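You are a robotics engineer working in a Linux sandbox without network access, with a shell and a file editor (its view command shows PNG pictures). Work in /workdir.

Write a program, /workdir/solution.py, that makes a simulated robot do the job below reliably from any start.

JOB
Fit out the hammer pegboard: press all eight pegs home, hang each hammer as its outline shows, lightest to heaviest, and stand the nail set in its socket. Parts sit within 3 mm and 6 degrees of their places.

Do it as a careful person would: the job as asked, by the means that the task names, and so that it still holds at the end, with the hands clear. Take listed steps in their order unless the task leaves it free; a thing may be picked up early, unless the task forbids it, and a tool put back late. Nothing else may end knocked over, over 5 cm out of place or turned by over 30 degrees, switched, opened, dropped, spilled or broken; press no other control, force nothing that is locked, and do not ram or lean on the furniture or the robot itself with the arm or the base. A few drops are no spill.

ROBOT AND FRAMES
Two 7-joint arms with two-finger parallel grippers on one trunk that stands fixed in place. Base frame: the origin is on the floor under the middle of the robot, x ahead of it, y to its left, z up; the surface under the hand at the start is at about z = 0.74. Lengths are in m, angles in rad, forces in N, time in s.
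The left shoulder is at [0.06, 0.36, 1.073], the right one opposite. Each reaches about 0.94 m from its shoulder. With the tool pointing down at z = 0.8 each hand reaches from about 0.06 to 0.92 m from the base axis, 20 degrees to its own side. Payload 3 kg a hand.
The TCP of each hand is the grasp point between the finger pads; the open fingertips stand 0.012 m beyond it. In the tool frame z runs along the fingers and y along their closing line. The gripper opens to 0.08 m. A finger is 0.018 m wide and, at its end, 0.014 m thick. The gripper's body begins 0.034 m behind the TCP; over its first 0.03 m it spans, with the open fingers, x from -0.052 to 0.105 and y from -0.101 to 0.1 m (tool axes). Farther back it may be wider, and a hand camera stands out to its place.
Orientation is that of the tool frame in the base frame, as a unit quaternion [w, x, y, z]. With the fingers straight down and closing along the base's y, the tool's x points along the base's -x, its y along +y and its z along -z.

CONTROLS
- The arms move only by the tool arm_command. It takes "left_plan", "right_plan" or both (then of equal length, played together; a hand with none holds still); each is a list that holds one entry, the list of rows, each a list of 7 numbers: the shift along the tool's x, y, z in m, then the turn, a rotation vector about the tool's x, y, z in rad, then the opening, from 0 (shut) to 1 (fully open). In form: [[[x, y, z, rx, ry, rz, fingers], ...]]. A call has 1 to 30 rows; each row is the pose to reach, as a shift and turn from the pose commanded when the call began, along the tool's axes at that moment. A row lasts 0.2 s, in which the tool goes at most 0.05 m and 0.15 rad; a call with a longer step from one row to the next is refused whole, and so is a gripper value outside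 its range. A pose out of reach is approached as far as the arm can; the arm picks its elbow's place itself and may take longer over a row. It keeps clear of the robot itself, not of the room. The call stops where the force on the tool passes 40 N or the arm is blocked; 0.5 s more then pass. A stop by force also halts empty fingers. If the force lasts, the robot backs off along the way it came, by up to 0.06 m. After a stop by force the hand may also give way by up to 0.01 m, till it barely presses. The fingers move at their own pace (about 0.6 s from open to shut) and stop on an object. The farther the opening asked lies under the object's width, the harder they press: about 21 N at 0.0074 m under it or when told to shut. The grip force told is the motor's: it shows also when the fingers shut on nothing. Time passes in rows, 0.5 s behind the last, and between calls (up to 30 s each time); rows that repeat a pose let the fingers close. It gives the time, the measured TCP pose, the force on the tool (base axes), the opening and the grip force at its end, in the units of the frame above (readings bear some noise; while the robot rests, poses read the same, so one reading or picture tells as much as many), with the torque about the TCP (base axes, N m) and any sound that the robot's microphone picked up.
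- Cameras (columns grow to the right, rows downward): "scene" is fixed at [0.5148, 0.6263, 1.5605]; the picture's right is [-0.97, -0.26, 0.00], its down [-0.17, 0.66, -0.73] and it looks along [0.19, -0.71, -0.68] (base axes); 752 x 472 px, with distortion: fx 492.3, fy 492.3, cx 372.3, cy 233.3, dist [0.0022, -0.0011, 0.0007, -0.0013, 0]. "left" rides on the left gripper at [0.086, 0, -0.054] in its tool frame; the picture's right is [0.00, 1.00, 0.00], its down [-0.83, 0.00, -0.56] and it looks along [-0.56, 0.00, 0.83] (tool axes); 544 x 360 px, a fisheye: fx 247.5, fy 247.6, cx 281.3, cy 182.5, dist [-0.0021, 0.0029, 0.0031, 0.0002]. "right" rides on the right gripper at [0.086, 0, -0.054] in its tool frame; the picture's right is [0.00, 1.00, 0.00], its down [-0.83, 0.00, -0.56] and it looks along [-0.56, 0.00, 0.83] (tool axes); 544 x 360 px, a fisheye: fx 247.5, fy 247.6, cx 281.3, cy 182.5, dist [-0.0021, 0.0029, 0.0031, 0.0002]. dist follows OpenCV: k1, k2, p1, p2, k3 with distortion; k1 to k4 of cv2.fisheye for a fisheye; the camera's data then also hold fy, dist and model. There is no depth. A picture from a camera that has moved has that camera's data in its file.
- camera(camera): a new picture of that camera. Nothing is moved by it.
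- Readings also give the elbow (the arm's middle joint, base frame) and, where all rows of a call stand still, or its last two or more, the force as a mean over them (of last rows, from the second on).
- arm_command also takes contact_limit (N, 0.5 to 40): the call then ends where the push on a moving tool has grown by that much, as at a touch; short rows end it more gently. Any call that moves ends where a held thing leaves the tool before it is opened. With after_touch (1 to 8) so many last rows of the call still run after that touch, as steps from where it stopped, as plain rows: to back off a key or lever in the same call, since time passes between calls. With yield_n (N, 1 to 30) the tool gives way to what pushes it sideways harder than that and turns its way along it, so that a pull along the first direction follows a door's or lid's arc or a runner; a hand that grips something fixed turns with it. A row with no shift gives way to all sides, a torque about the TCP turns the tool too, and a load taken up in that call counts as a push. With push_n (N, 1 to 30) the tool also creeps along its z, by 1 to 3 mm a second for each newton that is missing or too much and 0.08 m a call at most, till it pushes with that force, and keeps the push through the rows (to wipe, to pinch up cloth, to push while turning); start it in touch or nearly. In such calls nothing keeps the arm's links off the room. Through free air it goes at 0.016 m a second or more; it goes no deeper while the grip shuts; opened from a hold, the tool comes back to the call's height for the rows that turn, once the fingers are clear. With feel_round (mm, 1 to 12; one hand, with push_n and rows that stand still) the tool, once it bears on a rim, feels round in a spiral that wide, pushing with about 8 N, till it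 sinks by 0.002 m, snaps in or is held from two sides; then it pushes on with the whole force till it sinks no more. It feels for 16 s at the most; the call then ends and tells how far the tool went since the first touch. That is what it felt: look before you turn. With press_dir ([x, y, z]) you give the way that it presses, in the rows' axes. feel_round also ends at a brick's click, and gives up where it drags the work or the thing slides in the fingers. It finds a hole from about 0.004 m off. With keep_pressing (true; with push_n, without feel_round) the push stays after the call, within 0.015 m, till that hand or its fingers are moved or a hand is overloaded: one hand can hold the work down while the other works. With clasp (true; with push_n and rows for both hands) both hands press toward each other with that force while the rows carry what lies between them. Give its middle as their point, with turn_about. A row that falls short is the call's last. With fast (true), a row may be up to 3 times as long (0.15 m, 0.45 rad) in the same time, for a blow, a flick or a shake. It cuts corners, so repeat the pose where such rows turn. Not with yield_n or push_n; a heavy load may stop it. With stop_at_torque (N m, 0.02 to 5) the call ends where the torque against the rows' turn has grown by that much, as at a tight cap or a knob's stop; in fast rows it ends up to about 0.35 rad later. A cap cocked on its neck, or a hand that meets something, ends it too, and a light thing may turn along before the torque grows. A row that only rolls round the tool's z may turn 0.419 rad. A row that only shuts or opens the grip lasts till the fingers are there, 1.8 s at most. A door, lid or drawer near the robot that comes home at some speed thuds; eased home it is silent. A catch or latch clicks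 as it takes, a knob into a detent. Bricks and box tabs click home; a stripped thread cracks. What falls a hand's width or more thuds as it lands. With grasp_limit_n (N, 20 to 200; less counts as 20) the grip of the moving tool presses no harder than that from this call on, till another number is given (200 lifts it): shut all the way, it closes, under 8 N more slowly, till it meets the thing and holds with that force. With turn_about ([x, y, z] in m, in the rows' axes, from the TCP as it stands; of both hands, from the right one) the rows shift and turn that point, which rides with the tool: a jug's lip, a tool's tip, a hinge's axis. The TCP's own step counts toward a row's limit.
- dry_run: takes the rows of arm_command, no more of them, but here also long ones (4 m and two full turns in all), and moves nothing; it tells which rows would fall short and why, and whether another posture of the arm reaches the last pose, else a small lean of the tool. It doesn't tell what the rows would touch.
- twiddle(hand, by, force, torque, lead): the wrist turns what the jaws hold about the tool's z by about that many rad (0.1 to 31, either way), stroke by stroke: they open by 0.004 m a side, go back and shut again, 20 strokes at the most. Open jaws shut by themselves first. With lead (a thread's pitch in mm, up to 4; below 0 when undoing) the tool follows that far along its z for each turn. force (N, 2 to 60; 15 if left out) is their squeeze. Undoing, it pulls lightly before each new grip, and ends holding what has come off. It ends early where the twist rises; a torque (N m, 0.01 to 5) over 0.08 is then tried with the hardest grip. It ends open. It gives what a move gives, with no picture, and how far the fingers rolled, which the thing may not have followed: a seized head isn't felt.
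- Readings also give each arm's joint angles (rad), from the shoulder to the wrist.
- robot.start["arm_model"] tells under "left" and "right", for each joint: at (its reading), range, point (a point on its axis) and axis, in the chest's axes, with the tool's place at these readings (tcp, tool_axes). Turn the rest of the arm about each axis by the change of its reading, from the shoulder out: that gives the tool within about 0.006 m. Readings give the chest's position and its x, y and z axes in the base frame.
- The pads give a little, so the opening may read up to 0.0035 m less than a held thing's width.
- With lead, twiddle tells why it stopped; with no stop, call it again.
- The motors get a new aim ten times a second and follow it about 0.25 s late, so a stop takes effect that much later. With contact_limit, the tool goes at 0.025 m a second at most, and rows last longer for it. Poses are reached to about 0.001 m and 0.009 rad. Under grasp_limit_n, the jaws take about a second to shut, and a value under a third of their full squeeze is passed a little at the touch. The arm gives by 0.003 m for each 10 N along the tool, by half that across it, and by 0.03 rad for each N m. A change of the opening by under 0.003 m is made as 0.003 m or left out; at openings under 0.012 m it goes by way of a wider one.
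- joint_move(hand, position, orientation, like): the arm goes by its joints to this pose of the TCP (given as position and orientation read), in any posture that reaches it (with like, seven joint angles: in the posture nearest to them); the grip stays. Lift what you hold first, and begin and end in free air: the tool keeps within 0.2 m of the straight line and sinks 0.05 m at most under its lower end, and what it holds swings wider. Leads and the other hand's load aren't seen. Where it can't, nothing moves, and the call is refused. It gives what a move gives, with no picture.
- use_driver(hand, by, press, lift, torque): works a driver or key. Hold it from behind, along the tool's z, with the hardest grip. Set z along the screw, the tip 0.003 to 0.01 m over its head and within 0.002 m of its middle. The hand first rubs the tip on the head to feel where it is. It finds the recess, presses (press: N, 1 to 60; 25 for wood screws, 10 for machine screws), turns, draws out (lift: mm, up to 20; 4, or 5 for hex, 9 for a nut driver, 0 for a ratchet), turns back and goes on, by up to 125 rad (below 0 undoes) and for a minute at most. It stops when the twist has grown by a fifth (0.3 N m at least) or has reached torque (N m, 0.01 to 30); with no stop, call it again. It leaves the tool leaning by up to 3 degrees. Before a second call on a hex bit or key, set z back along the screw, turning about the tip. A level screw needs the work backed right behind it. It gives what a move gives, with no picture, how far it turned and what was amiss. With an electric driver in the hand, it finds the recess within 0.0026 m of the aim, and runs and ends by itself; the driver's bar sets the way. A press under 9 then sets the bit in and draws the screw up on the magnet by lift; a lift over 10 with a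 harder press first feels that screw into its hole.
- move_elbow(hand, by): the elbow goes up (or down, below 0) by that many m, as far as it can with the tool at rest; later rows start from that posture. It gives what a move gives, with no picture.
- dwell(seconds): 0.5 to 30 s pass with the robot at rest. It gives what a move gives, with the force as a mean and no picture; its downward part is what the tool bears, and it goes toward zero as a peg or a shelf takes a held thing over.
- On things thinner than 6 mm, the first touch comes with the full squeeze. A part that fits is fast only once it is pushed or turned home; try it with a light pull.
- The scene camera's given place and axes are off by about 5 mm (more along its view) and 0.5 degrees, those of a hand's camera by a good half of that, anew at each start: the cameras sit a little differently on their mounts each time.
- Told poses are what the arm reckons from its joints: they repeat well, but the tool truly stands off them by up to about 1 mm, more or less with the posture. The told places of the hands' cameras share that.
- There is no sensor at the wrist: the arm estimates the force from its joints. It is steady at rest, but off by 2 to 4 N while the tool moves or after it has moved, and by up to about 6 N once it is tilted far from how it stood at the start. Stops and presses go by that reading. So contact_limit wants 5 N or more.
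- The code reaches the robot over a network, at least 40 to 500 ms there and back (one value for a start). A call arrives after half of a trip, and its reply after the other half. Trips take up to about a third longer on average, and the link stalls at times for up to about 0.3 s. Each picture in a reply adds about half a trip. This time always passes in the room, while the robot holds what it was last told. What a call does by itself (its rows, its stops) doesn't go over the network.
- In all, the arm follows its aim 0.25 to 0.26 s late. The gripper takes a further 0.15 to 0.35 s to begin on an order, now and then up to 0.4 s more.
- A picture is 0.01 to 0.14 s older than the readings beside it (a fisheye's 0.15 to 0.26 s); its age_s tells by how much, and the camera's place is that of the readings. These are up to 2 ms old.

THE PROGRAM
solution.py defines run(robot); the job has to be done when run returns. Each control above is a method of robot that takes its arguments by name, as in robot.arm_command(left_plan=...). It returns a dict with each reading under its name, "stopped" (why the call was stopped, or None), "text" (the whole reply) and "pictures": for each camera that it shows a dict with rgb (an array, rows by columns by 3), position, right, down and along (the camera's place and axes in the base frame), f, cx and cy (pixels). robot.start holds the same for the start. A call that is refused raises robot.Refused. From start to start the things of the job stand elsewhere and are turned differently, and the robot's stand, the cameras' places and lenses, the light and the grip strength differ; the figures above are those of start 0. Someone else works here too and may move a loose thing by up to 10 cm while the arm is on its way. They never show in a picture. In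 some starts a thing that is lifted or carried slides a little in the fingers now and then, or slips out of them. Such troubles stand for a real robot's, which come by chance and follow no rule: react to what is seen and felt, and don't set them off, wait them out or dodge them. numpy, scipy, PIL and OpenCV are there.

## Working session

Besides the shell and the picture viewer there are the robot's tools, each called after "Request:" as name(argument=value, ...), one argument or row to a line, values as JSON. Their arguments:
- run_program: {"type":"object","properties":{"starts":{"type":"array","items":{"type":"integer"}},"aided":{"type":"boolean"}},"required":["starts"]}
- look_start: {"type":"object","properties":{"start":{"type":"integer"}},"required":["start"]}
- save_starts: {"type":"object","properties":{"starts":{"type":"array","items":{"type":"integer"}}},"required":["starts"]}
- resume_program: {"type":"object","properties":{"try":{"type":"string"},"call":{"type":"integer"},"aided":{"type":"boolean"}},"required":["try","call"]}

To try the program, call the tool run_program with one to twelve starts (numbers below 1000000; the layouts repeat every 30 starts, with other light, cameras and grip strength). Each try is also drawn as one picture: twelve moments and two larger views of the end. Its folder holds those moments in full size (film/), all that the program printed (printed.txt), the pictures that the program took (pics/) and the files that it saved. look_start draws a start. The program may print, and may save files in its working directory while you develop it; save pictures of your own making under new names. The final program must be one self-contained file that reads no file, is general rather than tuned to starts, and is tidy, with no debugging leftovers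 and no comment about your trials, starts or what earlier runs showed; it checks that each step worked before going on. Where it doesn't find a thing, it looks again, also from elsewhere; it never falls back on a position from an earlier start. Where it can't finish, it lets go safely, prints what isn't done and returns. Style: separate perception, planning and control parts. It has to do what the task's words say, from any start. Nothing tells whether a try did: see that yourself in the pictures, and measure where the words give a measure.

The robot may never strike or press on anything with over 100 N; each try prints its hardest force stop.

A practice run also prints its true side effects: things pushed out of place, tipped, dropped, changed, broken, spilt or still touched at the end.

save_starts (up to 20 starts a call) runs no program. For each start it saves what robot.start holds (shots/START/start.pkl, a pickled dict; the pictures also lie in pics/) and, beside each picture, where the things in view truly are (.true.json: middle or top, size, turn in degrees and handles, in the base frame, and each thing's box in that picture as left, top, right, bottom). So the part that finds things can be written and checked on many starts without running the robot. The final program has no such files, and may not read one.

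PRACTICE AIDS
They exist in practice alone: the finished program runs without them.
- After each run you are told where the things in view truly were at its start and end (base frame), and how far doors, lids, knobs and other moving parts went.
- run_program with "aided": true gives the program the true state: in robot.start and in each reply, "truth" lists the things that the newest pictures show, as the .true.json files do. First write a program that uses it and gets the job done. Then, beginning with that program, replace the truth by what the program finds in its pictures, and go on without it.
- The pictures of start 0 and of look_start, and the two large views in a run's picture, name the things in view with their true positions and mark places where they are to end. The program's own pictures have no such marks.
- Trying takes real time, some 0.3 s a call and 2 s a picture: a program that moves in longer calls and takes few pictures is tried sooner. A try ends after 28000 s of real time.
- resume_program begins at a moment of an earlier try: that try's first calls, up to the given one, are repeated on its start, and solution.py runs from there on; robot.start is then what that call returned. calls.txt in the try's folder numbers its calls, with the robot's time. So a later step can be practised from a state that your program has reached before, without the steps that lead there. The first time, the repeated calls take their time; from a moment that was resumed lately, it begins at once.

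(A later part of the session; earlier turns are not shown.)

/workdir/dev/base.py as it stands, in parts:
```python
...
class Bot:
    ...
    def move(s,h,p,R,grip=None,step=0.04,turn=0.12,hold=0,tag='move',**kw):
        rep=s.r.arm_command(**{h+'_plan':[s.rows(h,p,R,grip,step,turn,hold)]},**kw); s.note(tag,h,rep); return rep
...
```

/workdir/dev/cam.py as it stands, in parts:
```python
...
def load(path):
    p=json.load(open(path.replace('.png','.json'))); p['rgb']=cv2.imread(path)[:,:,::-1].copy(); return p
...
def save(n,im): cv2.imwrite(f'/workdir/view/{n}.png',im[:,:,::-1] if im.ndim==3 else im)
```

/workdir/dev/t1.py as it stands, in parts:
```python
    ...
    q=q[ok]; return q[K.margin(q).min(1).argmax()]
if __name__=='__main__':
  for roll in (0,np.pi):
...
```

```bash
cd /workdir; ls; ls dev runs view | head -120; cat dev/base.py; cat dev/kinb.py
```

```text
dev
pics
runs
shots
solution.py
start0
view
dev:
ba1.py
base.py
cam.py
e1.py
e2.py
e3.py
e4.py
e5.py
e6.py
kin.py
kinb.py
sweep.py
t1.py
t2.py

runs:
002_start1
004_start0
005_start0
006_start0
007_start3
008_start1
008_start10
008_start11
008_start12
008_start13
008_start2
008_start4
008_start5
008_start6
008_start7
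008_start8
008_start9
009_start23

view:
a.png
b.png
c.png
import numpy as np, cv2, pickle, time
from scipy.spatial.transform import Rotation as Rot
np.set_printoptions(precision=4,suppress=True,linewidth=200)
DOWN=np.array([[-1,0,0],[0,1,0],[0,0,-1.]])
def rot(v): return Rot.from_rotvec(v).as_matrix()
def pitch(a): return rot([0,-a,0])@DOWN
def rz(a): return rot([0,0,a])
def q2R(q): return Rot.from_quat([q[1],q[2],q[3],q[0]]).as_matrix()
def R2q(R):
    x,y,z,w=Rot.from_matrix(R).as_quat(); return [float(w),float(x),float(y),float(z)]
class Bot:
    def __init__(s,robot):
        s.r=robot; s.last=robot.start; s.grip={h:min(1,s.last[h+'_opening']/0.08) for h in('left','right')}; s.log=[]
    def pose(s,h): return np.array(s.last[h+'_position']),q2R(s.last[h+'_orientation'])
    def note(s,tag,h,rep):
        s.last={**s.last,**rep}
        L=s.last
        print(f"{tag:10s} t={L['t']:.1f} p={np.array(L[h+'_position'])} z={q2R(L[h+'_orientation'])[:,2].round(3)} F={L[h+'_wrist_force']} T={L[h+'_torque']} o={L[h+'_opening']} g={L[h+'_gripper_force']} q={L[h+'_joint angles']} stop={rep['stopped']} pics={list(rep.get('pictures',{}))}")
    def rows(s,h,p,R,grip=None,step=0.04,turn=0.12,hold=0):
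        p0,R0=s.pose(h); d=R0.T@(np.array(p)-p0); w=Rot.from_matrix(R0.T@R).as_rotvec()
        n=max(1,int(np.ceil(max(np.linalg.norm(d)/step,np.linalg.norm(w)/turn))))
        if grip is not None: s.grip[h]=grip
        return [[*map(float,d*min(k,n)/n),*map(float,w*min(k,n)/n),float(s.grip[h])] for k in range(1,n+1+hold)]
    def move(s,h,p,R,grip=None,step=0.04,turn=0.12,hold=0,tag='move',**kw):
        rep=s.r.arm_command(**{h+'_plan':[s.rows(h,p,R,grip,step,turn,hold)]},**kw); s.note(tag,h,rep); return rep
    def jm(s,h,p,R,like=None):
        kw={} if like is None else {'like':[float(x) for x in like]}
        try:
            rep=s.r.joint_move(hand=h,position=[float(x) for x in p],orientation=R2q(R),**kw); s.note('jm',h,rep); return rep
        except s.r.Refused as e: print('refused',e)
    def pic(s,c,tag=''):
        rep=s.r.camera(camera=c); s.log.append((tag,c,rep['pictures'][c],{k:v for k,v in s.last.items() if k not in('pictures','text','arm_model')},rep.get('truth')))
        print('pic',len(s.log)-1,tag,c); return rep
    def dump(s): pickle.dump(s.log,open('log.pkl','wb'))
class Kinematics:
    def __init__(self, model, chest):
        self.zero = np.array(model["at"])
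        self.low, self.high = np.array(model["range"]).T
        self.points = np.array(model["point"]) + chest
        self.axes = np.array(model["axis"]); self.axes /= np.linalg.norm(self.axes, axis=1, keepdims=True)
        self.tcp = np.array(model["tcp"]) + chest
        self.tool = Rot.from_matrix(np.array(model["tool_axes"]).T).as_matrix()
    def forward(self, q):
        n = len(q); R = np.tile(np.eye(3), (n, 1, 1)); t = np.zeros((n, 3)); P = []; A = []
        for i, (p, k) in enumerate(zip(self.points, self.axes)):
            P.append(R @ p + t); A.append(R @ k)
            K = np.cross(np.eye(3), k); a = (q[:, i] - self.zero[i])[:, None, None]
            R = R @ (np.eye(3) + np.sin(a) * K + (1 - np.cos(a)) * (K @ K))
            t = P[-1] - R @ p
        return R @ self.tcp + t, R @ self.tool, np.stack(P, 1), np.stack(A, 1)
    def margin(self, q): return np.minimum(q - self.low, self.high - q)
    def solve(self, p, R, q, steps=60, relax=0.15):
        q = np.array(q, float)
        for i in range(steps + 1):
            pp, RR, P, A = self.forward(q)
            e = np.hstack([p - pp, 0.3 * Rot.from_matrix(R @ RR.transpose(0, 2, 1), ).as_rotvec()])
            if i == steps: break
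            J = np.concatenate([np.cross(A, pp[:, None] - P), 0.3 * A], 2).transpose(0, 2, 1)
            g = np.exp(-(q - self.low) / 0.25) - np.exp(-(self.high - q) / 0.25)
            g *= relax * 4 * (i < steps - 8)
            Jt = J.transpose(0, 2, 1)
            dq = g + (Jt @ np.linalg.solve(J @ Jt + 1e-5 * np.eye(6), e[..., None] - J @ g[..., None]))[..., 0]
            dq *= np.minimum(1, 0.35 / (np.abs(dq).max(1, keepdims=True) + 1e-9))
            q = np.clip(q + dq, self.low, self.high)
        return q, np.linalg.norm(e, axis=1) < 1e-3
```

```bash
cd /workdir; cat dev/cam.py; cat dev/e6.py; cat dev/ba1.py
```

```text
import numpy as np, cv2, json, pickle
def axes(p): return np.array([p['right'],p['down'],p['along']],float)
def project(p,P):
    P=np.asarray(P,float); c=(P-np.asarray(p['position']))@axes(p).T
    d=p['dist']
    if p['model']=='fisheye':
        r=np.hypot(c[...,0],c[...,1]); th=np.arctan2(r,c[...,2]); t2=th*th
        td=th*(1+t2*(d[0]+t2*(d[1]+t2*(d[2]+t2*d[3]))))
        s=td/np.maximum(r,1e-12); x=c[...,0]*s; y=c[...,1]*s
    else:
        x0=c[...,0]/c[...,2]; y0=c[...,1]/c[...,2]; r2=x0*x0+y0*y0
        k=1+r2*(d[0]+r2*(d[1]+r2*d[4]))
        x=x0*k+2*d[2]*x0*y0+d[3]*(r2+2*x0*x0); y=y0*k+d[2]*(r2+2*y0*y0)+2*d[3]*x0*y0
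    return np.stack([p['f']*x+p['cx'],p['fy']*y+p['cy']],-1)
def ray(p,uv):
    uv=np.asarray(uv,float); x=(uv[...,0]-p['cx'])/p['f']; y=(uv[...,1]-p['cy'])/p['fy']; d=p['dist']
    if p['model']=='fisheye':
        td=np.hypot(x,y); th=td.copy()
        for _ in range(8):
            t2=th*th; th=td/(1+t2*(d[0]+t2*(d[1]+t2*(d[2]+t2*d[3]))))
        s=np.sin(th)/np.maximum(td,1e-12); c=np.stack([x*s,y*s,np.cos(th)],-1)
    else:
        c=np.stack([x,y,np.ones_like(x)],-1); c/=np.linalg.norm(c,axis=-1,keepdims=True)
    return c@axes(p)
def tri(obs):
    A=np.zeros((3,3)); b=np.zeros(3)
    for p,uv in obs:
        d=ray(p,uv); M=np.eye(3)-np.outer(d,d); A+=M; b+=M@np.asarray(p['position'])
    return np.linalg.solve(A,b)
def load(path):
    p=json.load(open(path.replace('.png','.json'))); p['rgb']=cv2.imread(path)[:,:,::-1].copy(); return p
def start(s): return pickle.load(open(f'/workdir/shots/{s}/start.pkl','rb'))
def ortho(p,o,u,v,nu,nv,res):
    U,V=np.meshgrid(np.arange(nu)*res,np.arange(nv)*res)
    P=np.asarray(o)+U[...,None]*np.asarray(u)+V[...,None]*np.asarray(v)
    uv=project(p,P).astype(np.float32)
    return cv2.remap(p['rgb'],uv[...,0],uv[...,1],cv2.INTER_CUBIC)
def save(n,im): cv2.imwrite(f'/workdir/view/{n}.png',im[:,:,::-1] if im.ndim==3 else im)
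import io,contextlib
rng=np.random.default_rng(0)
def thing(rep,name):
    c=[t for t in rep['truth'] if name in t['name']]
    return c[0] if c else None
def show(b,h,name,tag):
    t=thing(b.pic(h,name+' '+tag),name); print('>>',tag,t and (t['centre'],t['yaw'],t['tilt']),b.last[h+'_position'],b.last[h+'_opening'],b.last[h+'_gripper_force'],b.last[h+'_wrist_force'],b.last[h+'_joint angles'])
def best(K,p,R,n=40):
    s=np.array([0,0.9,0.2,1.7,-1.7,0.3,-1.4])+rng.normal(0,0.2,(n,7))
    q,ok=K.solve(np.tile(p,(n,1)),np.tile(R,(n,1,1)),s,steps=40); q=q[ok]; return q[K.margin(q).min(1).argmax()]
def run(robot):
    b=Bot(robot); K={h:Kinematics(robot.start['arm_model'][h],np.array(robot.start['chest position'])) for h in('left','right')}
    for h,name,L,off,tests in [('left','white',0.24,-0.002,[0.05,0.06,0.072]),('left','black',0.258,-0.002,[0.06,0.072]),('right','green',0.25,0,[0.072]),('right','yellow',0.225,0.0035,[0.072])]:
      first=True
      for s in tests:
        t=thing(b.pic('scene'),name); a=np.radians(t['yaw']+90); u=np.array([np.cos(a),np.sin(a),0]); v=np.array([-u[1],u[0],0])
        P=np.array(t['centre'])+u*(L/2-s)-v*off; P[2]=0.7565
        R=rz(a)@pitch(0.47)@rz(np.pi); print('>> TEST',name,s,t['centre'],t['yaw'],t['tilt'])
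        if first:
            if name=='green': b.move('left',(0.4,0.5,1.15),b.pose('left')[1])
            p0=np.array([0.62,P[1],1.05]); q=best(K[h],p0,R); print('>> like',q); b.jm(h,p0,R,q); print('>> got',b.last[h+'_joint angles']); b.pic(h,name+' high')
            b.move(h,P+[-0.03,0,0.14],R); b.pic(h,name+' mid'); first=False
        b.move(h,P+[0,0,0.06],R,grip=0.6); b.pic(h,name+' pre'); b.move(h,P,R,step=0.01,contact_limit=8)
        b.move(h,P,R,grip=0,hold=7,tag='shut'); show(b,h,name,'shut')
        b.move(h,P+[0,0,0.03],R,step=0.005,hold=3,tag='lift'); show(b,h,name,'lift')
        rep=robot.dwell(seconds=5); b.note('dwell',h,rep); show(b,h,name,'dwell')
        b.move(h,P+[0,0,0.001],R,step=0.005); b.move(h,P+[0,0,0.001],R,grip=0.6,hold=3); b.move(h,P+[0,0,0.1],R)
    b.dump(); print(' '*1500)
from cam import *
from scipy.optimize import least_squares
from scipy.ndimage import map_coordinates
from scipy.spatial.transform import Rotation as Rot
np.set_printoptions(precision=4,suppress=True,linewidth=200)
L=pickle.load(open('../runs/004_start0/log.pkl','rb'))
H0=np.array([[0.868,0.22-u*0.0005,1.1-v*0.0005] for u,v in [(120,180),(205,180),(344,184),(440,192),(626,192),(725,179),(878,210),(971,210)]])
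def corr(p,x):
    A=axes(p); q=dict(p); q['position']=np.array(p['position'])+x[:3]@A
    A2=Rot.from_rotvec(x[3:6]).as_matrix().T@A; q['right'],q['down'],q['along']=A2; return q
def fit_hole(p,c):
    g=p['rgb'][:,:,0].astype(float); c=c.copy()
    ang=np.linspace(0,2*np.pi,48,endpoint=False); D=np.stack([0*ang,np.cos(ang),np.sin(ang)],1); rs=np.arange(0.002,0.010,0.0001)
    for it in range(4):
        uv=project(p,c+D[:,None]*rs[None,:,None]); v=map_coordinates(g,[uv[...,1],uv[...,0]],order=3,mode='nearest')
        d=np.gradient(cv2.GaussianBlur(v,(0,1),3),axis=1); k=d.argmax(1); pts=c+D*rs[k][:,None]
        r=least_squares(lambda x:np.hypot(pts[:,1]-x[0],pts[:,2]-x[1])-x[2],[c[1],c[2],0.0057],loss='cauchy',f_scale=0.0002)
        c[1:]=r.x[:2]
    return project(p,c),r.x[2],np.median(np.abs(r.fun))
obs=[]
for i in [0,1,2,3,4,5,12,14,15,16,17,18,19]:
    p=L[i][2]
    for j,h in enumerate(H0):
        uv=project(p,h); d=h-p['position']
        if not(30<uv[0]<510 and 10<uv[1]<350) or d[0]/np.linalg.norm(d)<0.55: continue
        uv,r,e=fit_hole(p,h)
        if e<0.0003: obs.append((i,j,uv,r))
print(len(obs),np.median([o[3] for o in obs]))
def res(x):
    H=x[6:].reshape(-1,3)
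    return np.concatenate([project(corr(L[i][2],x),H[j])-uv for i,j,uv,r in obs]+[x[:3]/0.003*0.3,x[3:6]/0.005*0.3])
r=least_squares(res,np.r_[np.zeros(6),H0.ravel()],loss='soft_l1',f_scale=0.5,x_scale=1e-3)
print(r.x[:6]); print(r.x[6:].reshape(-1,3)); 
for (i,j,uv,rr),e in zip(obs,r.fun[:-6].reshape(-1,2)): print(i,j,e.round(2),round(rr,4),end=' | ')
print(np.sqrt(np.diag(np.linalg.inv(r.jac.T@r.jac)))[:9]*0.3)
```

View /workdir/start0/pics/000_scene.png

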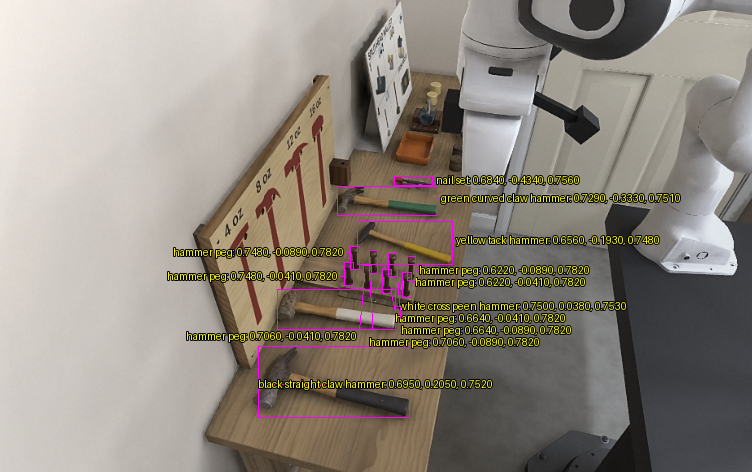

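```bash
cd /workdir/dev; cat > m1.py <<'E'
from cam import *
L=pickle.load(open('../runs/004_start0/log.pkl','rb'))
ims=[]
for i,l in enumerate(L):
    im=l[2]['rgb'].copy(); cv2.putText(im,f"{i} {l[0]} {l[1]}",(5,20),0,0.6,(0,255,0),2); ims.append(cv2.resize(im,(408,270),interpolation=cv2.INTER_AREA))
    print(i,l[0],l[1],np.round(l[2]['position'],3),np.round(l[2]['along'],2),np.round(l[2]['down'],2))
while len(ims)%4: ims.append(ims[0]*0)
save('a',np.vstack([np.hstack(ims[i:i+4]) for i in range(0,len(ims),4)]))
E
python m1.py
```

```text
0 board right [ 0.503 -0.2    1.016] [ 1.    0.   -0.07] [ 0.07 -0.    1.  ]
1 v right [ 0.603 -0.239  1.016] [ 1.   -0.   -0.07] [ 0.07 -0.    1.  ]
2 v right [ 0.693 -0.24   1.026] [ 1.   -0.   -0.07] [ 0.07 -0.    1.  ]
3 v right [ 0.692 -0.119  1.037] [ 1.   -0.   -0.07] [ 0.07 -0.    1.  ]
4 v right [ 0.692 -0.002  1.035] [ 1.    0.   -0.07] [ 0.07 -0.    1.  ]
5 v right [ 0.624 -0.12   0.966] [ 1.    0.01 -0.07] [ 0.07 -0.    1.  ]
6 v right [ 0.661 -0.299  0.976] [ 0.78 -0.   -0.62] [ 0.62 -0.01  0.78]
7 v right [ 0.613 -0.3    0.934] [ 0.56  0.   -0.83] [0.83 0.   0.56]
8 v right [ 0.633 -0.43   0.884] [ 0.56 -0.   -0.83] [ 0.83 -0.    0.56]
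9 v right [ 0.612 -0.191  0.923] [ 0.56 -0.   -0.83] [ 0.83 -0.    0.56]
10 v right [ 0.592 -0.066  0.924] [ 0.56  0.   -0.83] [0.83 0.   0.56]
11 v right [ 0.574 -0.148  0.935] [ 0.56  0.   -0.83] [0.83 0.   0.56]
12 flip right [ 0.665 -0.2    0.913] [ 0.83 -0.    0.56] [-0.56 -0.    0.83]
13 flip scene [0.515 0.626 1.56 ] [ 0.19 -0.71 -0.68] [-0.17  0.66 -0.73]
14 flip right [ 0.744 -0.199  0.914] [ 0.83 -0.    0.56] [-0.56 -0.    0.83]
15 flip right [ 0.745 -0.1    0.913] [ 0.83 -0.    0.56] [-0.56  0.    0.83]
16 flip right [ 0.745 -0.001  0.913] [0.83 0.   0.56] [-0.56 -0.    0.83]
17 flip right [ 0.744 -0.15   0.914] [0.83 0.   0.56] [-0.56 -0.    0.83]
18 flip right [ 0.744 -0.261  0.914] [ 0.83 -0.    0.56] [-0.56  0.    0.83]
19 flip right [ 0.744 -0.28   0.914] [ 0.82 -0.01  0.57] [-0.57  0.01  0.82]
```

View /workdir/view/a.png

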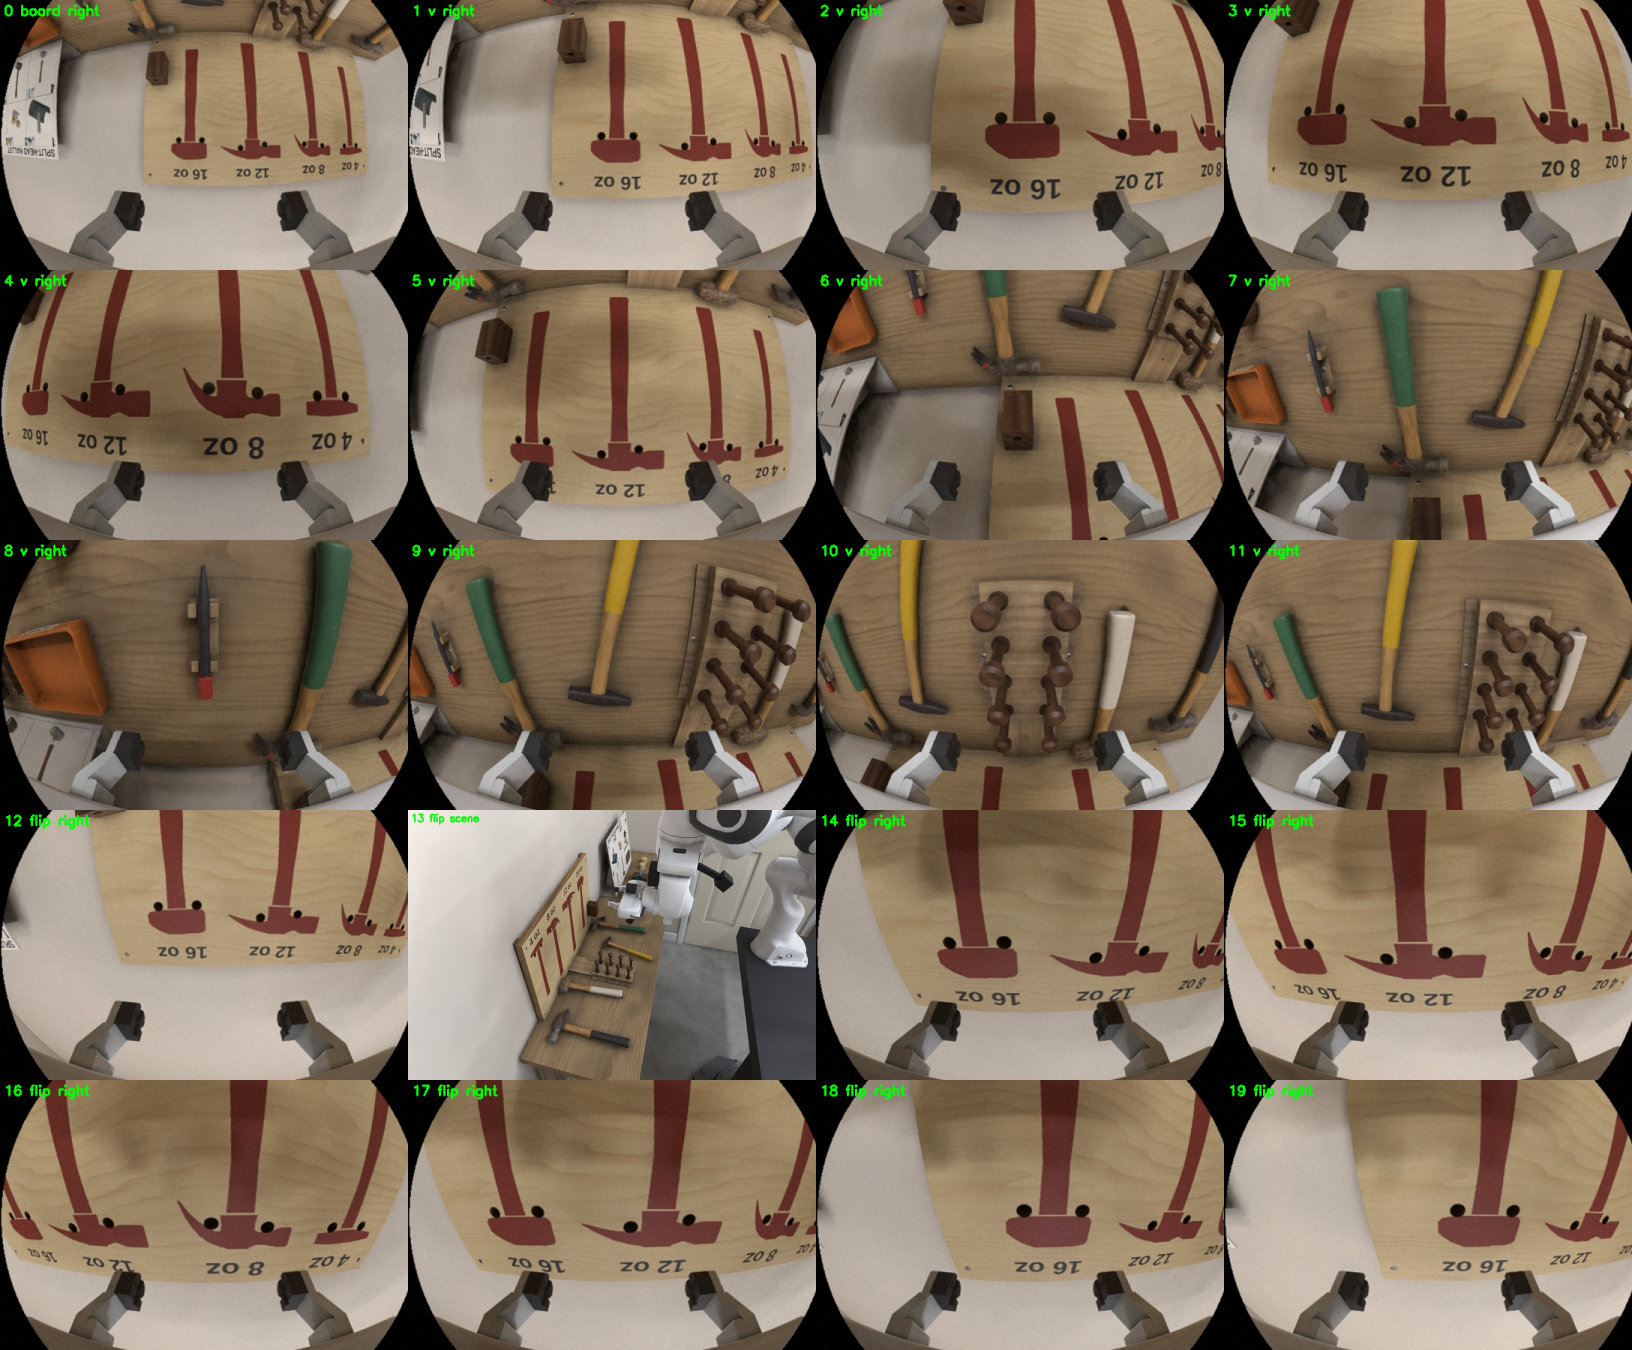

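```bash
cd /workdir/dev; cat > m2.py <<'E'
from cam import *
import glob
for s in range(30):
    T={}
    for f in glob.glob(f'/workdir/shots/{s}/pics/*.true.json'):
        d=json.load(open(f)); d=d if isinstance(d,list) else d.get('things',d)
        for t in d:
            T.setdefault(t['name'],[]).append(t)
    pegs=np.array([t['centre'] for t in T['hammer peg']]); yc=(pegs[:,1].min()+pegs[:,1].max())/2; xb=pegs[:,0].min()+0.248
    print(s,round(xb,3),round(yc,3),*[f"{k[:5]} ({T[k][0]['centre'][0]-xb:.3f},{T[k][0]['centre'][1]-yc:.3f},{T[k][0]['yaw']+90:.0f})" for k in sorted(T) if k!='hammer peg'])
print(T['hammer peg'][0]); print(T['nail set'][0]); print(T.keys())
E
python m2.py
```

```text
0 0.87 -0.065 black (-0.175,0.270,0) green (-0.141,-0.268,3) nail  (-0.186,-0.369,0) white (-0.120,0.103,5) yello (-0.214,-0.128,-12)
1 0.87 -0.065 black (-0.195,0.283,11) green (-0.164,-0.253,-6) nail  (-0.186,-0.369,0) white (-0.165,0.108,-12) yello (-0.207,-0.112,-10)
2 0.87 -0.015 black (-0.188,0.287,11) green (-0.143,-0.279,3) nail  (-0.186,-0.369,0) white (-0.166,0.126,4) yello (-0.191,-0.142,-3)
3 0.87 -0.015 black (-0.196,0.249,-4) green (-0.166,-0.255,-4) nail  (-0.186,-0.369,0) white (-0.215,0.113,2) yello (-0.205,-0.113,-7)
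4 0.87 0.035 black (-0.191,0.298,-1) green (-0.167,-0.279,4) nail  (-0.186,-0.369,0) white (-0.126,0.132,-10) yello (-0.208,-0.112,-10)
5 0.87 -0.015 black (-0.202,0.299,6) green (-0.153,-0.261,-4) nail  (-0.186,-0.369,0) white (-0.167,0.152,-8) yello (-0.166,-0.133,-7)
6 0.87 -0.015 black (-0.179,0.303,6) green (-0.191,-0.295,2) nail  (-0.186,-0.369,0) white (-0.161,0.126,-10) yello (-0.169,-0.120,-6)
7 0.87 -0.015 black (-0.160,0.304,7) green (-0.173,-0.269,10) nail  (-0.186,-0.369,0) white (-0.177,0.113,-11) yello (-0.199,-0.128,5)
8 0.87 -0.015 black (-0.156,0.276,0) green (-0.153,-0.283,-7) nail  (-0.186,-0.369,0) white (-0.212,0.126,-2) yello (-0.206,-0.143,10)
9 0.87 -0.015 black (-0.177,0.241,1) green (-0.182,-0.284,-2) nail  (-0.186,-0.369,0) white (-0.156,0.109,8) yello (-0.160,-0.162,5)
10 0.87 -0.015 black (-0.177,0.294,-4) green (-0.165,-0.286,4) nail  (-0.186,-0.369,0) white (-0.204,0.127,9) yello (-0.146,-0.147,-2)
11 0.87 -0.115 black (-0.182,0.287,6) green (-0.174,-0.282,7) nail  (-0.186,-0.369,0) white (-0.121,0.130,9) yello (-0.204,-0.125,8)
12 0.87 -0.065 black (-0.198,0.288,7) green (-0.179,-0.266,-11) nail  (-0.186,-0.369,0) white (-0.172,0.124,-11) yello (-0.165,-0.120,-5)
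13 0.87 -0.015 black (-0.152,0.300,3) green (-0.175,-0.261,-2) nail  (-0.186,-0.369,0) white (-0.186,0.124,17) yello (-0.218,-0.141,-6)
14 0.87 -0.015 black (-0.199,0.261,-1) green (-0.174,-0.284,6) nail  (-0.186,-0.369,0) white (-0.183,0.112,-9) yello (-0.130,-0.133,0)
15 0.92 -0.115 black (-0.187,0.286,-1) green (-0.186,-0.263,7) nail  (-0.186,-0.369,0) white (-0.192,0.123,18) yello (-0.198,-0.113,-5)
16 0.92 0.085 black (-0.176,0.259,0) green (-0.167,-0.267,8) nail  (-0.186,-0.369,0) white (-0.189,0.115,5) yello (-0.162,-0.121,3)
17 0.92 -0.015 black (-0.184,0.275,0) green (-0.175,-0.264,-10) nail  (-0.186,-0.369,0) white (-0.174,0.138,8) yello (-0.203,-0.135,0)
18 0.92 0.085 black (-0.188,0.314,0) green (-0.160,-0.258,-1) nail  (-0.186,-0.369,0) white (-0.209,0.112,-8) yello (-0.204,-0.128,0)
19 0.87 -0.015 black (-0.190,0.281,1) green (-0.151,-0.258,0) nail  (-0.186,-0.369,0) white (-0.180,0.139,-7) yello (-0.146,-0.131,-4)
20 0.92 -0.015 black (-0.177,0.305,7) green (-0.159,-0.281,-8) nail  (-0.186,-0.369,0) white (-0.208,0.140,10) yello (-0.216,-0.146,-4)
21 0.87 -0.015 black (-0.168,0.296,0) green (-0.209,-0.293,2) nail  (-0.186,-0.369,0) white (-0.147,0.137,6) yello (-0.203,-0.136,-16)
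22 0.87 -0.015 black (-0.159,0.317,1) green (-0.202,-0.296,1) nail  (-0.186,-0.369,0) white (-0.136,0.149,7) yello (-0.153,-0.131,4)
23 0.87 0.085 black (-0.157,0.299,10) green (-0.185,-0.260,0) nail  (-0.186,-0.369,0) white (-0.142,0.143,-5) yello (-0.206,-0.127,0)
24 0.92 -0.015 black (-0.165,0.278,-9) green (-0.197,-0.263,-1) nail  (-0.186,-0.369,0) white (-0.209,0.104,0) yello (-0.213,-0.146,-5)
25 0.87 -0.065 black (-0.165,0.275,5) green (-0.160,-0.285,-2) nail  (-0.186,-0.369,0) white (-0.157,0.119,9) yello (-0.185,-0.167,-2)
26 0.87 -0.065 black (-0.150,0.295,-4) green (-0.177,-0.270,0) nail  (-0.186,-0.369,0) white (-0.127,0.124,-8) yello (-0.182,-0.142,-7)
27 0.87 -0.015 black (-0.150,0.284,-4) green (-0.183,-0.290,0) nail  (-0.186,-0.369,0) white (-0.212,0.131,10) yello (-0.207,-0.135,-20)
28 0.87 -0.015 black (-0.181,0.290,1) green (-0.150,-0.246,-1) nail  (-0.186,-0.369,0) white (-0.147,0.137,-10) yello (-0.184,-0.128,4)
29 0.87 -0.015 black (-0.185,0.274,-1) green (-0.213,-0.284,0) nail  (-0.186,-0.369,0) white (-0.167,0.122,-6) yello (-0.178,-0.146,9)
{'name': 'hammer peg', 'centre': [0.622, 0.009, 0.782], 'size': [0.018, 0.018, 0.072], 'yaw': -90.0, 'tilt': 0, 'foot_top_z': [0.746, 0.818], 'box': [379, 260, 387, 285]}
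{'name': 'nail set', 'centre': [0.684, -0.384, 0.756], 'size': [0.011, 0.011, 0.104], 'yaw': -90.0, 'tilt': 90, 'foot_top_z': [0.75, 0.762], 'box': [326, 193, 361, 198]}
dict_keys(['yellow tack hammer', 'green curved claw hammer', 'black straight claw hammer', 'white cross peen hammer', 'nail set', 'hammer peg'])
```

```bash
cd /workdir; python - <<'E'
s=open('dev/e6.py').read()
s=s.replace("[('left','white',0.24,-0.002,[0.05,0.06,0.072]),('left','black',0.258,-0.002,[0.06,0.072]),('right','green',0.25,0,[0.072]),('right','yellow',0.225,0.0035,[0.072])]","[('left','black',0.258,-0.002,[0.06,0.066,0.072]),('left','white',0.24,-0.002,[0.06,0.066,0.072]),('right','green',0.25,0,[0.066]),('right','yellow',0.225,0.0035,[0.066])]")
s=s.replace("b.move(h,P+[0,0,0.03],R,step=0.005,hold=3,tag='lift')","b.move(h,P+[0,0,0.06],R,step=0.01,hold=3,tag='lift')")
open('dev/e7.py','w').write(s)
E
cat dev/base.py dev/kinb.py dev/e7.py > solution.py
```

```text
(no output)
```

Request:
run_program(
  starts=[13],
  aided=true,
)

```text
start 13: the program ran to its end; ended at 218 s after 121 calls; force stops 0; side effects: none; picture: runs/010_start13/film.png
truly, at the start (base frame, m): yellow tack hammer middle [0.652, -0.156, 0.748], turned -96.0 degrees; green curved claw hammer middle [0.695, -0.276, 0.751], turned -92.0 degrees; black straight claw hammer middle [0.718, 0.285, 0.752], turned -87.0 degrees; white cross peen hammer middle [0.684, 0.109, 0.753], turned -73.0 degrees; nail set middle [0.684, -0.384, 0.756], turned -90.0 degrees; hammer peg middle [0.622, 0.009, 0.782], turned -90.0 degrees; hammer peg middle [0.622, -0.039, 0.782], turned -90.0 degrees; hammer peg middle [0.664, 0.009, 0.782], turned -90.0 degrees; hammer peg middle [0.664, -0.039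, 0.782], turned -90.0 degrees; hammer peg middle [0.706, 0.009, 0.782], turned -90.0 degrees; hammer peg middle [0.706, -0.039, 0.782], turned -90.0 degrees; hammer peg middle [0.748, 0.009, 0.782], turned -90.0 degrees; hammer peg middle [0.748, -0.039, 0.782], turned -90.0 degrees
truly, at the end (base frame, m): yellow tack hammer middle [0.65, -0.157, 0.749], turned -96.0 degrees; green curved claw hammer middle [0.695, -0.278, 0.751], turned -92.0 degrees; black straight claw hammer middle [0.719, 0.288, 0.752], turned -87.0 degrees; white cross peen hammer middle [0.687, 0.108, 0.753], turned -72.0 degrees; nail set middle [0.684, -0.384, 0.756], turned -90.0 degrees; hammer peg middle [0.622, 0.009, 0.782], turned -90.0 degrees; hammer peg middle [0.622, -0.039, 0.782], turned -90.0 degrees; hammer peg middle [0.664, 0.009, 0.782], turned -90.0 degrees; hammer peg middle [0.664, -0.039, 0.782], turned -90.0 degrees; hammer peg middle [0.706, 0.009, 0.782], turned -90.0 degrees; hammer peg middle [0.706, -0.039, 0.782], turned -90.0 degrees; hammer peg middle [0.748, 0.009, 0.782], turned -90.0 degrees; hammer peg middle [0.748, -0.039, 0.782], turned -90.0 degrees; worn face middle [0.583, -0.5, 0.757], turned -90.0 degrees; scrap tray middle [0.71, -0.55, 0.753], turned -90.0 degrees; worn face middle [0.583, -0.565, 0.757], turned -90.0 degrees
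82, 0.508, -1.656]
dwell      t=211.0 p=[ 0.6972 -0.1646  0.8161] z=[ 0.45  -0.047 -0.892] F=[0.7, 0.6, -0.4] T=[-0.13, 0.18, -0.16] o=0.0146 g=24.1 q=[-0.33, 0.789, 0.642, 1.888, -1.482, 0.508, -1.656] stop=None pics=[]
pic 47 yellow dwell right
>> dwell ([0.65, -0.157, 0.808], -96.0, 90) [0.6972, -0.1646, 0.8161] 0.0146 24.1 [0.7, 0.6, -0.4] [-0.33, 0.789, 0.642, 1.888, -1.482, 0.508, -1.656]
move       t=214.6 p=[ 0.6985 -0.1643  0.7577] z=[ 0.45  -0.047 -0.892] F=[-0.6, 1.8, 0.6] T=[-0.28, 0.22, 0.01] o=0.0145 g=24.0 q=[-0.26, 0.911, 0.56, 1.808, -1.604, 0.478, -1.557] stop=None pics=[]
move       t=216.2 p=[ 0.6976 -0.1643  0.758 ] z=[ 0.451 -0.05  -0.891] F=[-0.4, 1.7, 2.1] T=[-0.29, 0.18, 0.05] o=0.0475 g=0.1 q=[-0.258, 0.908, 0.559, 1.812, -1.604, 0.482, -1.546] stop=None pics=[]
move       t=217.7 p=[ 0.6984 -0.1644  0.8559] z=[ 0.45  -0.047 -0.892] F=[2.3, 1.4, -0.3] T=[-0.21, 0.25, -0.14] o=0.0475 g=0.0 q=[-0.37, 0.71, 0.693, 1.925, -1.375, 0.525, -1.738] stop=None pics=[]
```

```bash
cd /workdir; grep '^>>' runs/010_start13/printed.txt | grep -v -e like -e got | cut -c1-130; cd dev; cat > mont.py <<'E'
import sys
from cam import *
def montage(ims,n=4,scale=0.75,name='a'):
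    ims=[cv2.resize(i,(int(544*scale),int(360*scale)),interpolation=cv2.INTER_AREA) for i in ims]
    while len(ims)%n: ims.append(ims[0]*0)
    save(name,np.vstack([np.hstack(ims[i:i+n]) for i in range(0,len(ims),n)]))
if __name__=='__main__':
    L=pickle.load(open(sys.argv[1],'rb')); ims=[]
    for i in map(int,sys.argv[2].split(',')):
        l=L[i]; im=l[2]['rgb'].copy(); cv2.putText(im,f"{i} {l[0]} {l[1]}",(5,20),0,0.6,(0,255,0),2); ims.append(im)
    montage(ims,3,1)
E
python mont.py ../runs/010_start13/log.pkl 1,2,3,4,5,15,20,21,32
```

```text
>> TEST black 0.06 [0.718, 0.285, 0.752] -87.0 90
>> shut ([0.718, 0.285, 0.752], -87.0, 90) [0.7867, 0.2907, 0.7566] 0.0218 24.4 [0.4, -1.4, 0.7] [-0.52, 1.112, 0.679, 1.576, -1.4
>> lift ([0.718, 0.285, 0.811], -86.0, 89) [0.7868, 0.2902, 0.8165] 0.0218 24.0 [2.4, 0.4, -4.5] [-0.574, 0.995, 0.75, 1.658, -1.4
>> dwell ([0.718, 0.285, 0.811], -86.0, 89) [0.7868, 0.2902, 0.8165] 0.0218 24.1 [2.3, 0.4, -4.5] [-0.574, 0.995, 0.75, 1.658, -1.
>> TEST black 0.066 [0.718, 0.285, 0.752] -86.0 90
>> shut ([0.718, 0.287, 0.752], -86.0, 90) [0.7802, 0.2916, 0.7568] 0.0214 23.8 [-0.5, 0.6, 0.7] [-0.517, 1.087, 0.667, 1.602, -1.
>> lift ([0.719, 0.287, 0.811], -86.0, 90) [0.7809, 0.2915, 0.8157] 0.0214 24.0 [1.0, -0.9, -3.3] [-0.585, 0.986, 0.756, 1.681, -1
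>> dwell ([0.719, 0.287, 0.811], -86.0, 90) [0.7809, 0.2915, 0.8157] 0.0214 24.2 [1.0, -0.9, -3.3] [-0.585, 0.986, 0.754, 1.681, -
>> TEST black 0.072 [0.719, 0.287, 0.752] -87.0 90
>> shut ([0.719, 0.288, 0.752], -87.0, 90) [0.7759, 0.2924, 0.7569] 0.0209 24.0 [0.4, -1.5, 0.7] [-0.531, 1.082, 0.667, 1.621, -1.
>> lift ([0.719, 0.287, 0.812], -87.0, 90) [0.776, 0.2914, 0.8161] 0.0209 23.9 [0.5, 0.1, -3.5] [-0.579, 0.963, 0.731, 1.703, -1.4
>> dwell ([0.719, 0.287, 0.812], -87.0, 90) [0.776, 0.2915, 0.816] 0.0209 24.0 [0.4, 0.1, -3.6] [-0.581, 0.963, 0.731, 1.703, -1.4
>> TEST white 0.06 [0.684, 0.109, 0.753] -73.0 89
>> shut ([0.684, 0.11, 0.753], -73.0, 89) [0.7402, 0.1282, 0.7565] 0.0206 24.2 [-1.8, -0.1, 1.0] [-0.105, 0.995, 0.518, 1.597, -1.
>> lift ([0.685, 0.111, 0.822], -74.0, 97) [0.7411, 0.129, 0.8156] 0.0206 23.4 [2.2, 0.2, -6.0] [-0.147, 0.874, 0.571, 1.669, -1.3
>> dwell ([0.685, 0.111, 0.822], -74.0, 97) [0.741, 0.129, 0.8156] 0.0206 24.2 [2.2, 0.1, -6.0] [-0.147, 0.874, 0.571, 1.669, -1.3
>> TEST white 0.066 [0.685, 0.109, 0.753] -73.0 89
>> shut ([0.684, 0.109, 0.753], -73.0, 89) [0.7359, 0.1263, 0.7568] 0.0203 23.7 [1.3, -1.2, -0.8] [-0.099, 0.986, 0.515, 1.611, -1
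>> lift ([0.685, 0.11, 0.822], -74.0, 96) [0.7356, 0.1266, 0.8163] 0.0203 24.1 [0.7, 1.2, -6.1] [-0.159, 0.869, 0.588, 1.688, -1.3
>> dwell ([0.685, 0.11, 0.822], -74.0, 96) [0.7357, 0.1267, 0.8162] 0.0203 23.7 [0.6, 1.2, -6.1] [-0.159, 0.869, 0.588, 1.688, -1.
>> TEST white 0.072 [0.685, 0.109, 0.753] -73.0 89
>> shut ([0.686, 0.108, 0.753], -72.0, 89) [0.7302, 0.1242, 0.7568] 0.0198 24.8 [1.0, -1.8, 0.1] [-0.112, 0.981, 0.529, 1.63, -1.4
>> lift ([0.686, 0.11, 0.821], -73.0, 97) [0.7307, 0.1256, 0.8164] 0.0198 24.1 [0.2, -0.3, -6.7] [-0.157, 0.857, 0.583, 1.703, -1.
>> dwell ([0.686, 0.11, 0.821], -73.0, 97) [0.7307, 0.1256, 0.8164] 0.0198 24.6 [0.1, -0.4, -6.7] [-0.157, 0.857, 0.583, 1.703, -1
>> TEST green 0.066 [0.695, -0.276, 0.751] -92.0 90
>> shut ([0.695, -0.278, 0.751], -92.0, 90) [0.754, -0.279, 0.7561] 0.0204 23.7 [0.1, 1.5, 0.5] [0.211, 0.862, -0.122, 1.85, -0.18
>> lift ([0.694, -0.276, 0.812], -92.0, 90) [0.7537, -0.2771, 0.8164] 0.0204 24.5 [2.2, 3.0, -1.0] [0.197, 0.714, -0.101, 1.918, -
>> dwell ([0.694, -0.276, 0.812], -92.0, 90) [0.7537, -0.2771, 0.8164] 0.0204 23.9 [2.2, 3.0, -0.9] [0.197, 0.714, -0.101, 1.918, 
>> TEST yellow 0.066 [0.652, -0.156, 0.748] -96.0 90
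>> shut ([0.651, -0.157, 0.748], -96.0, 90) [0.6986, -0.1641, 0.7569] 0.0146 24.5 [1.1, 1.3, 2.7] [-0.26, 0.913, 0.56, 1.806, -1.6
>> lift ([0.65, -0.157, 0.808], -96.0, 90) [0.6972, -0.1646, 0.8162] 0.0146 23.9 [0.7, 0.6, -0.3] [-0.33, 0.789, 0.644, 1.888, -1.
>> dwell ([0.65, -0.157, 0.808], -96.0, 90) [0.6972, -0.1646, 0.8161] 0.0146 24.1 [0.7, 0.6, -0.4] [-0.33, 0.789, 0.642, 1.888, -1
```

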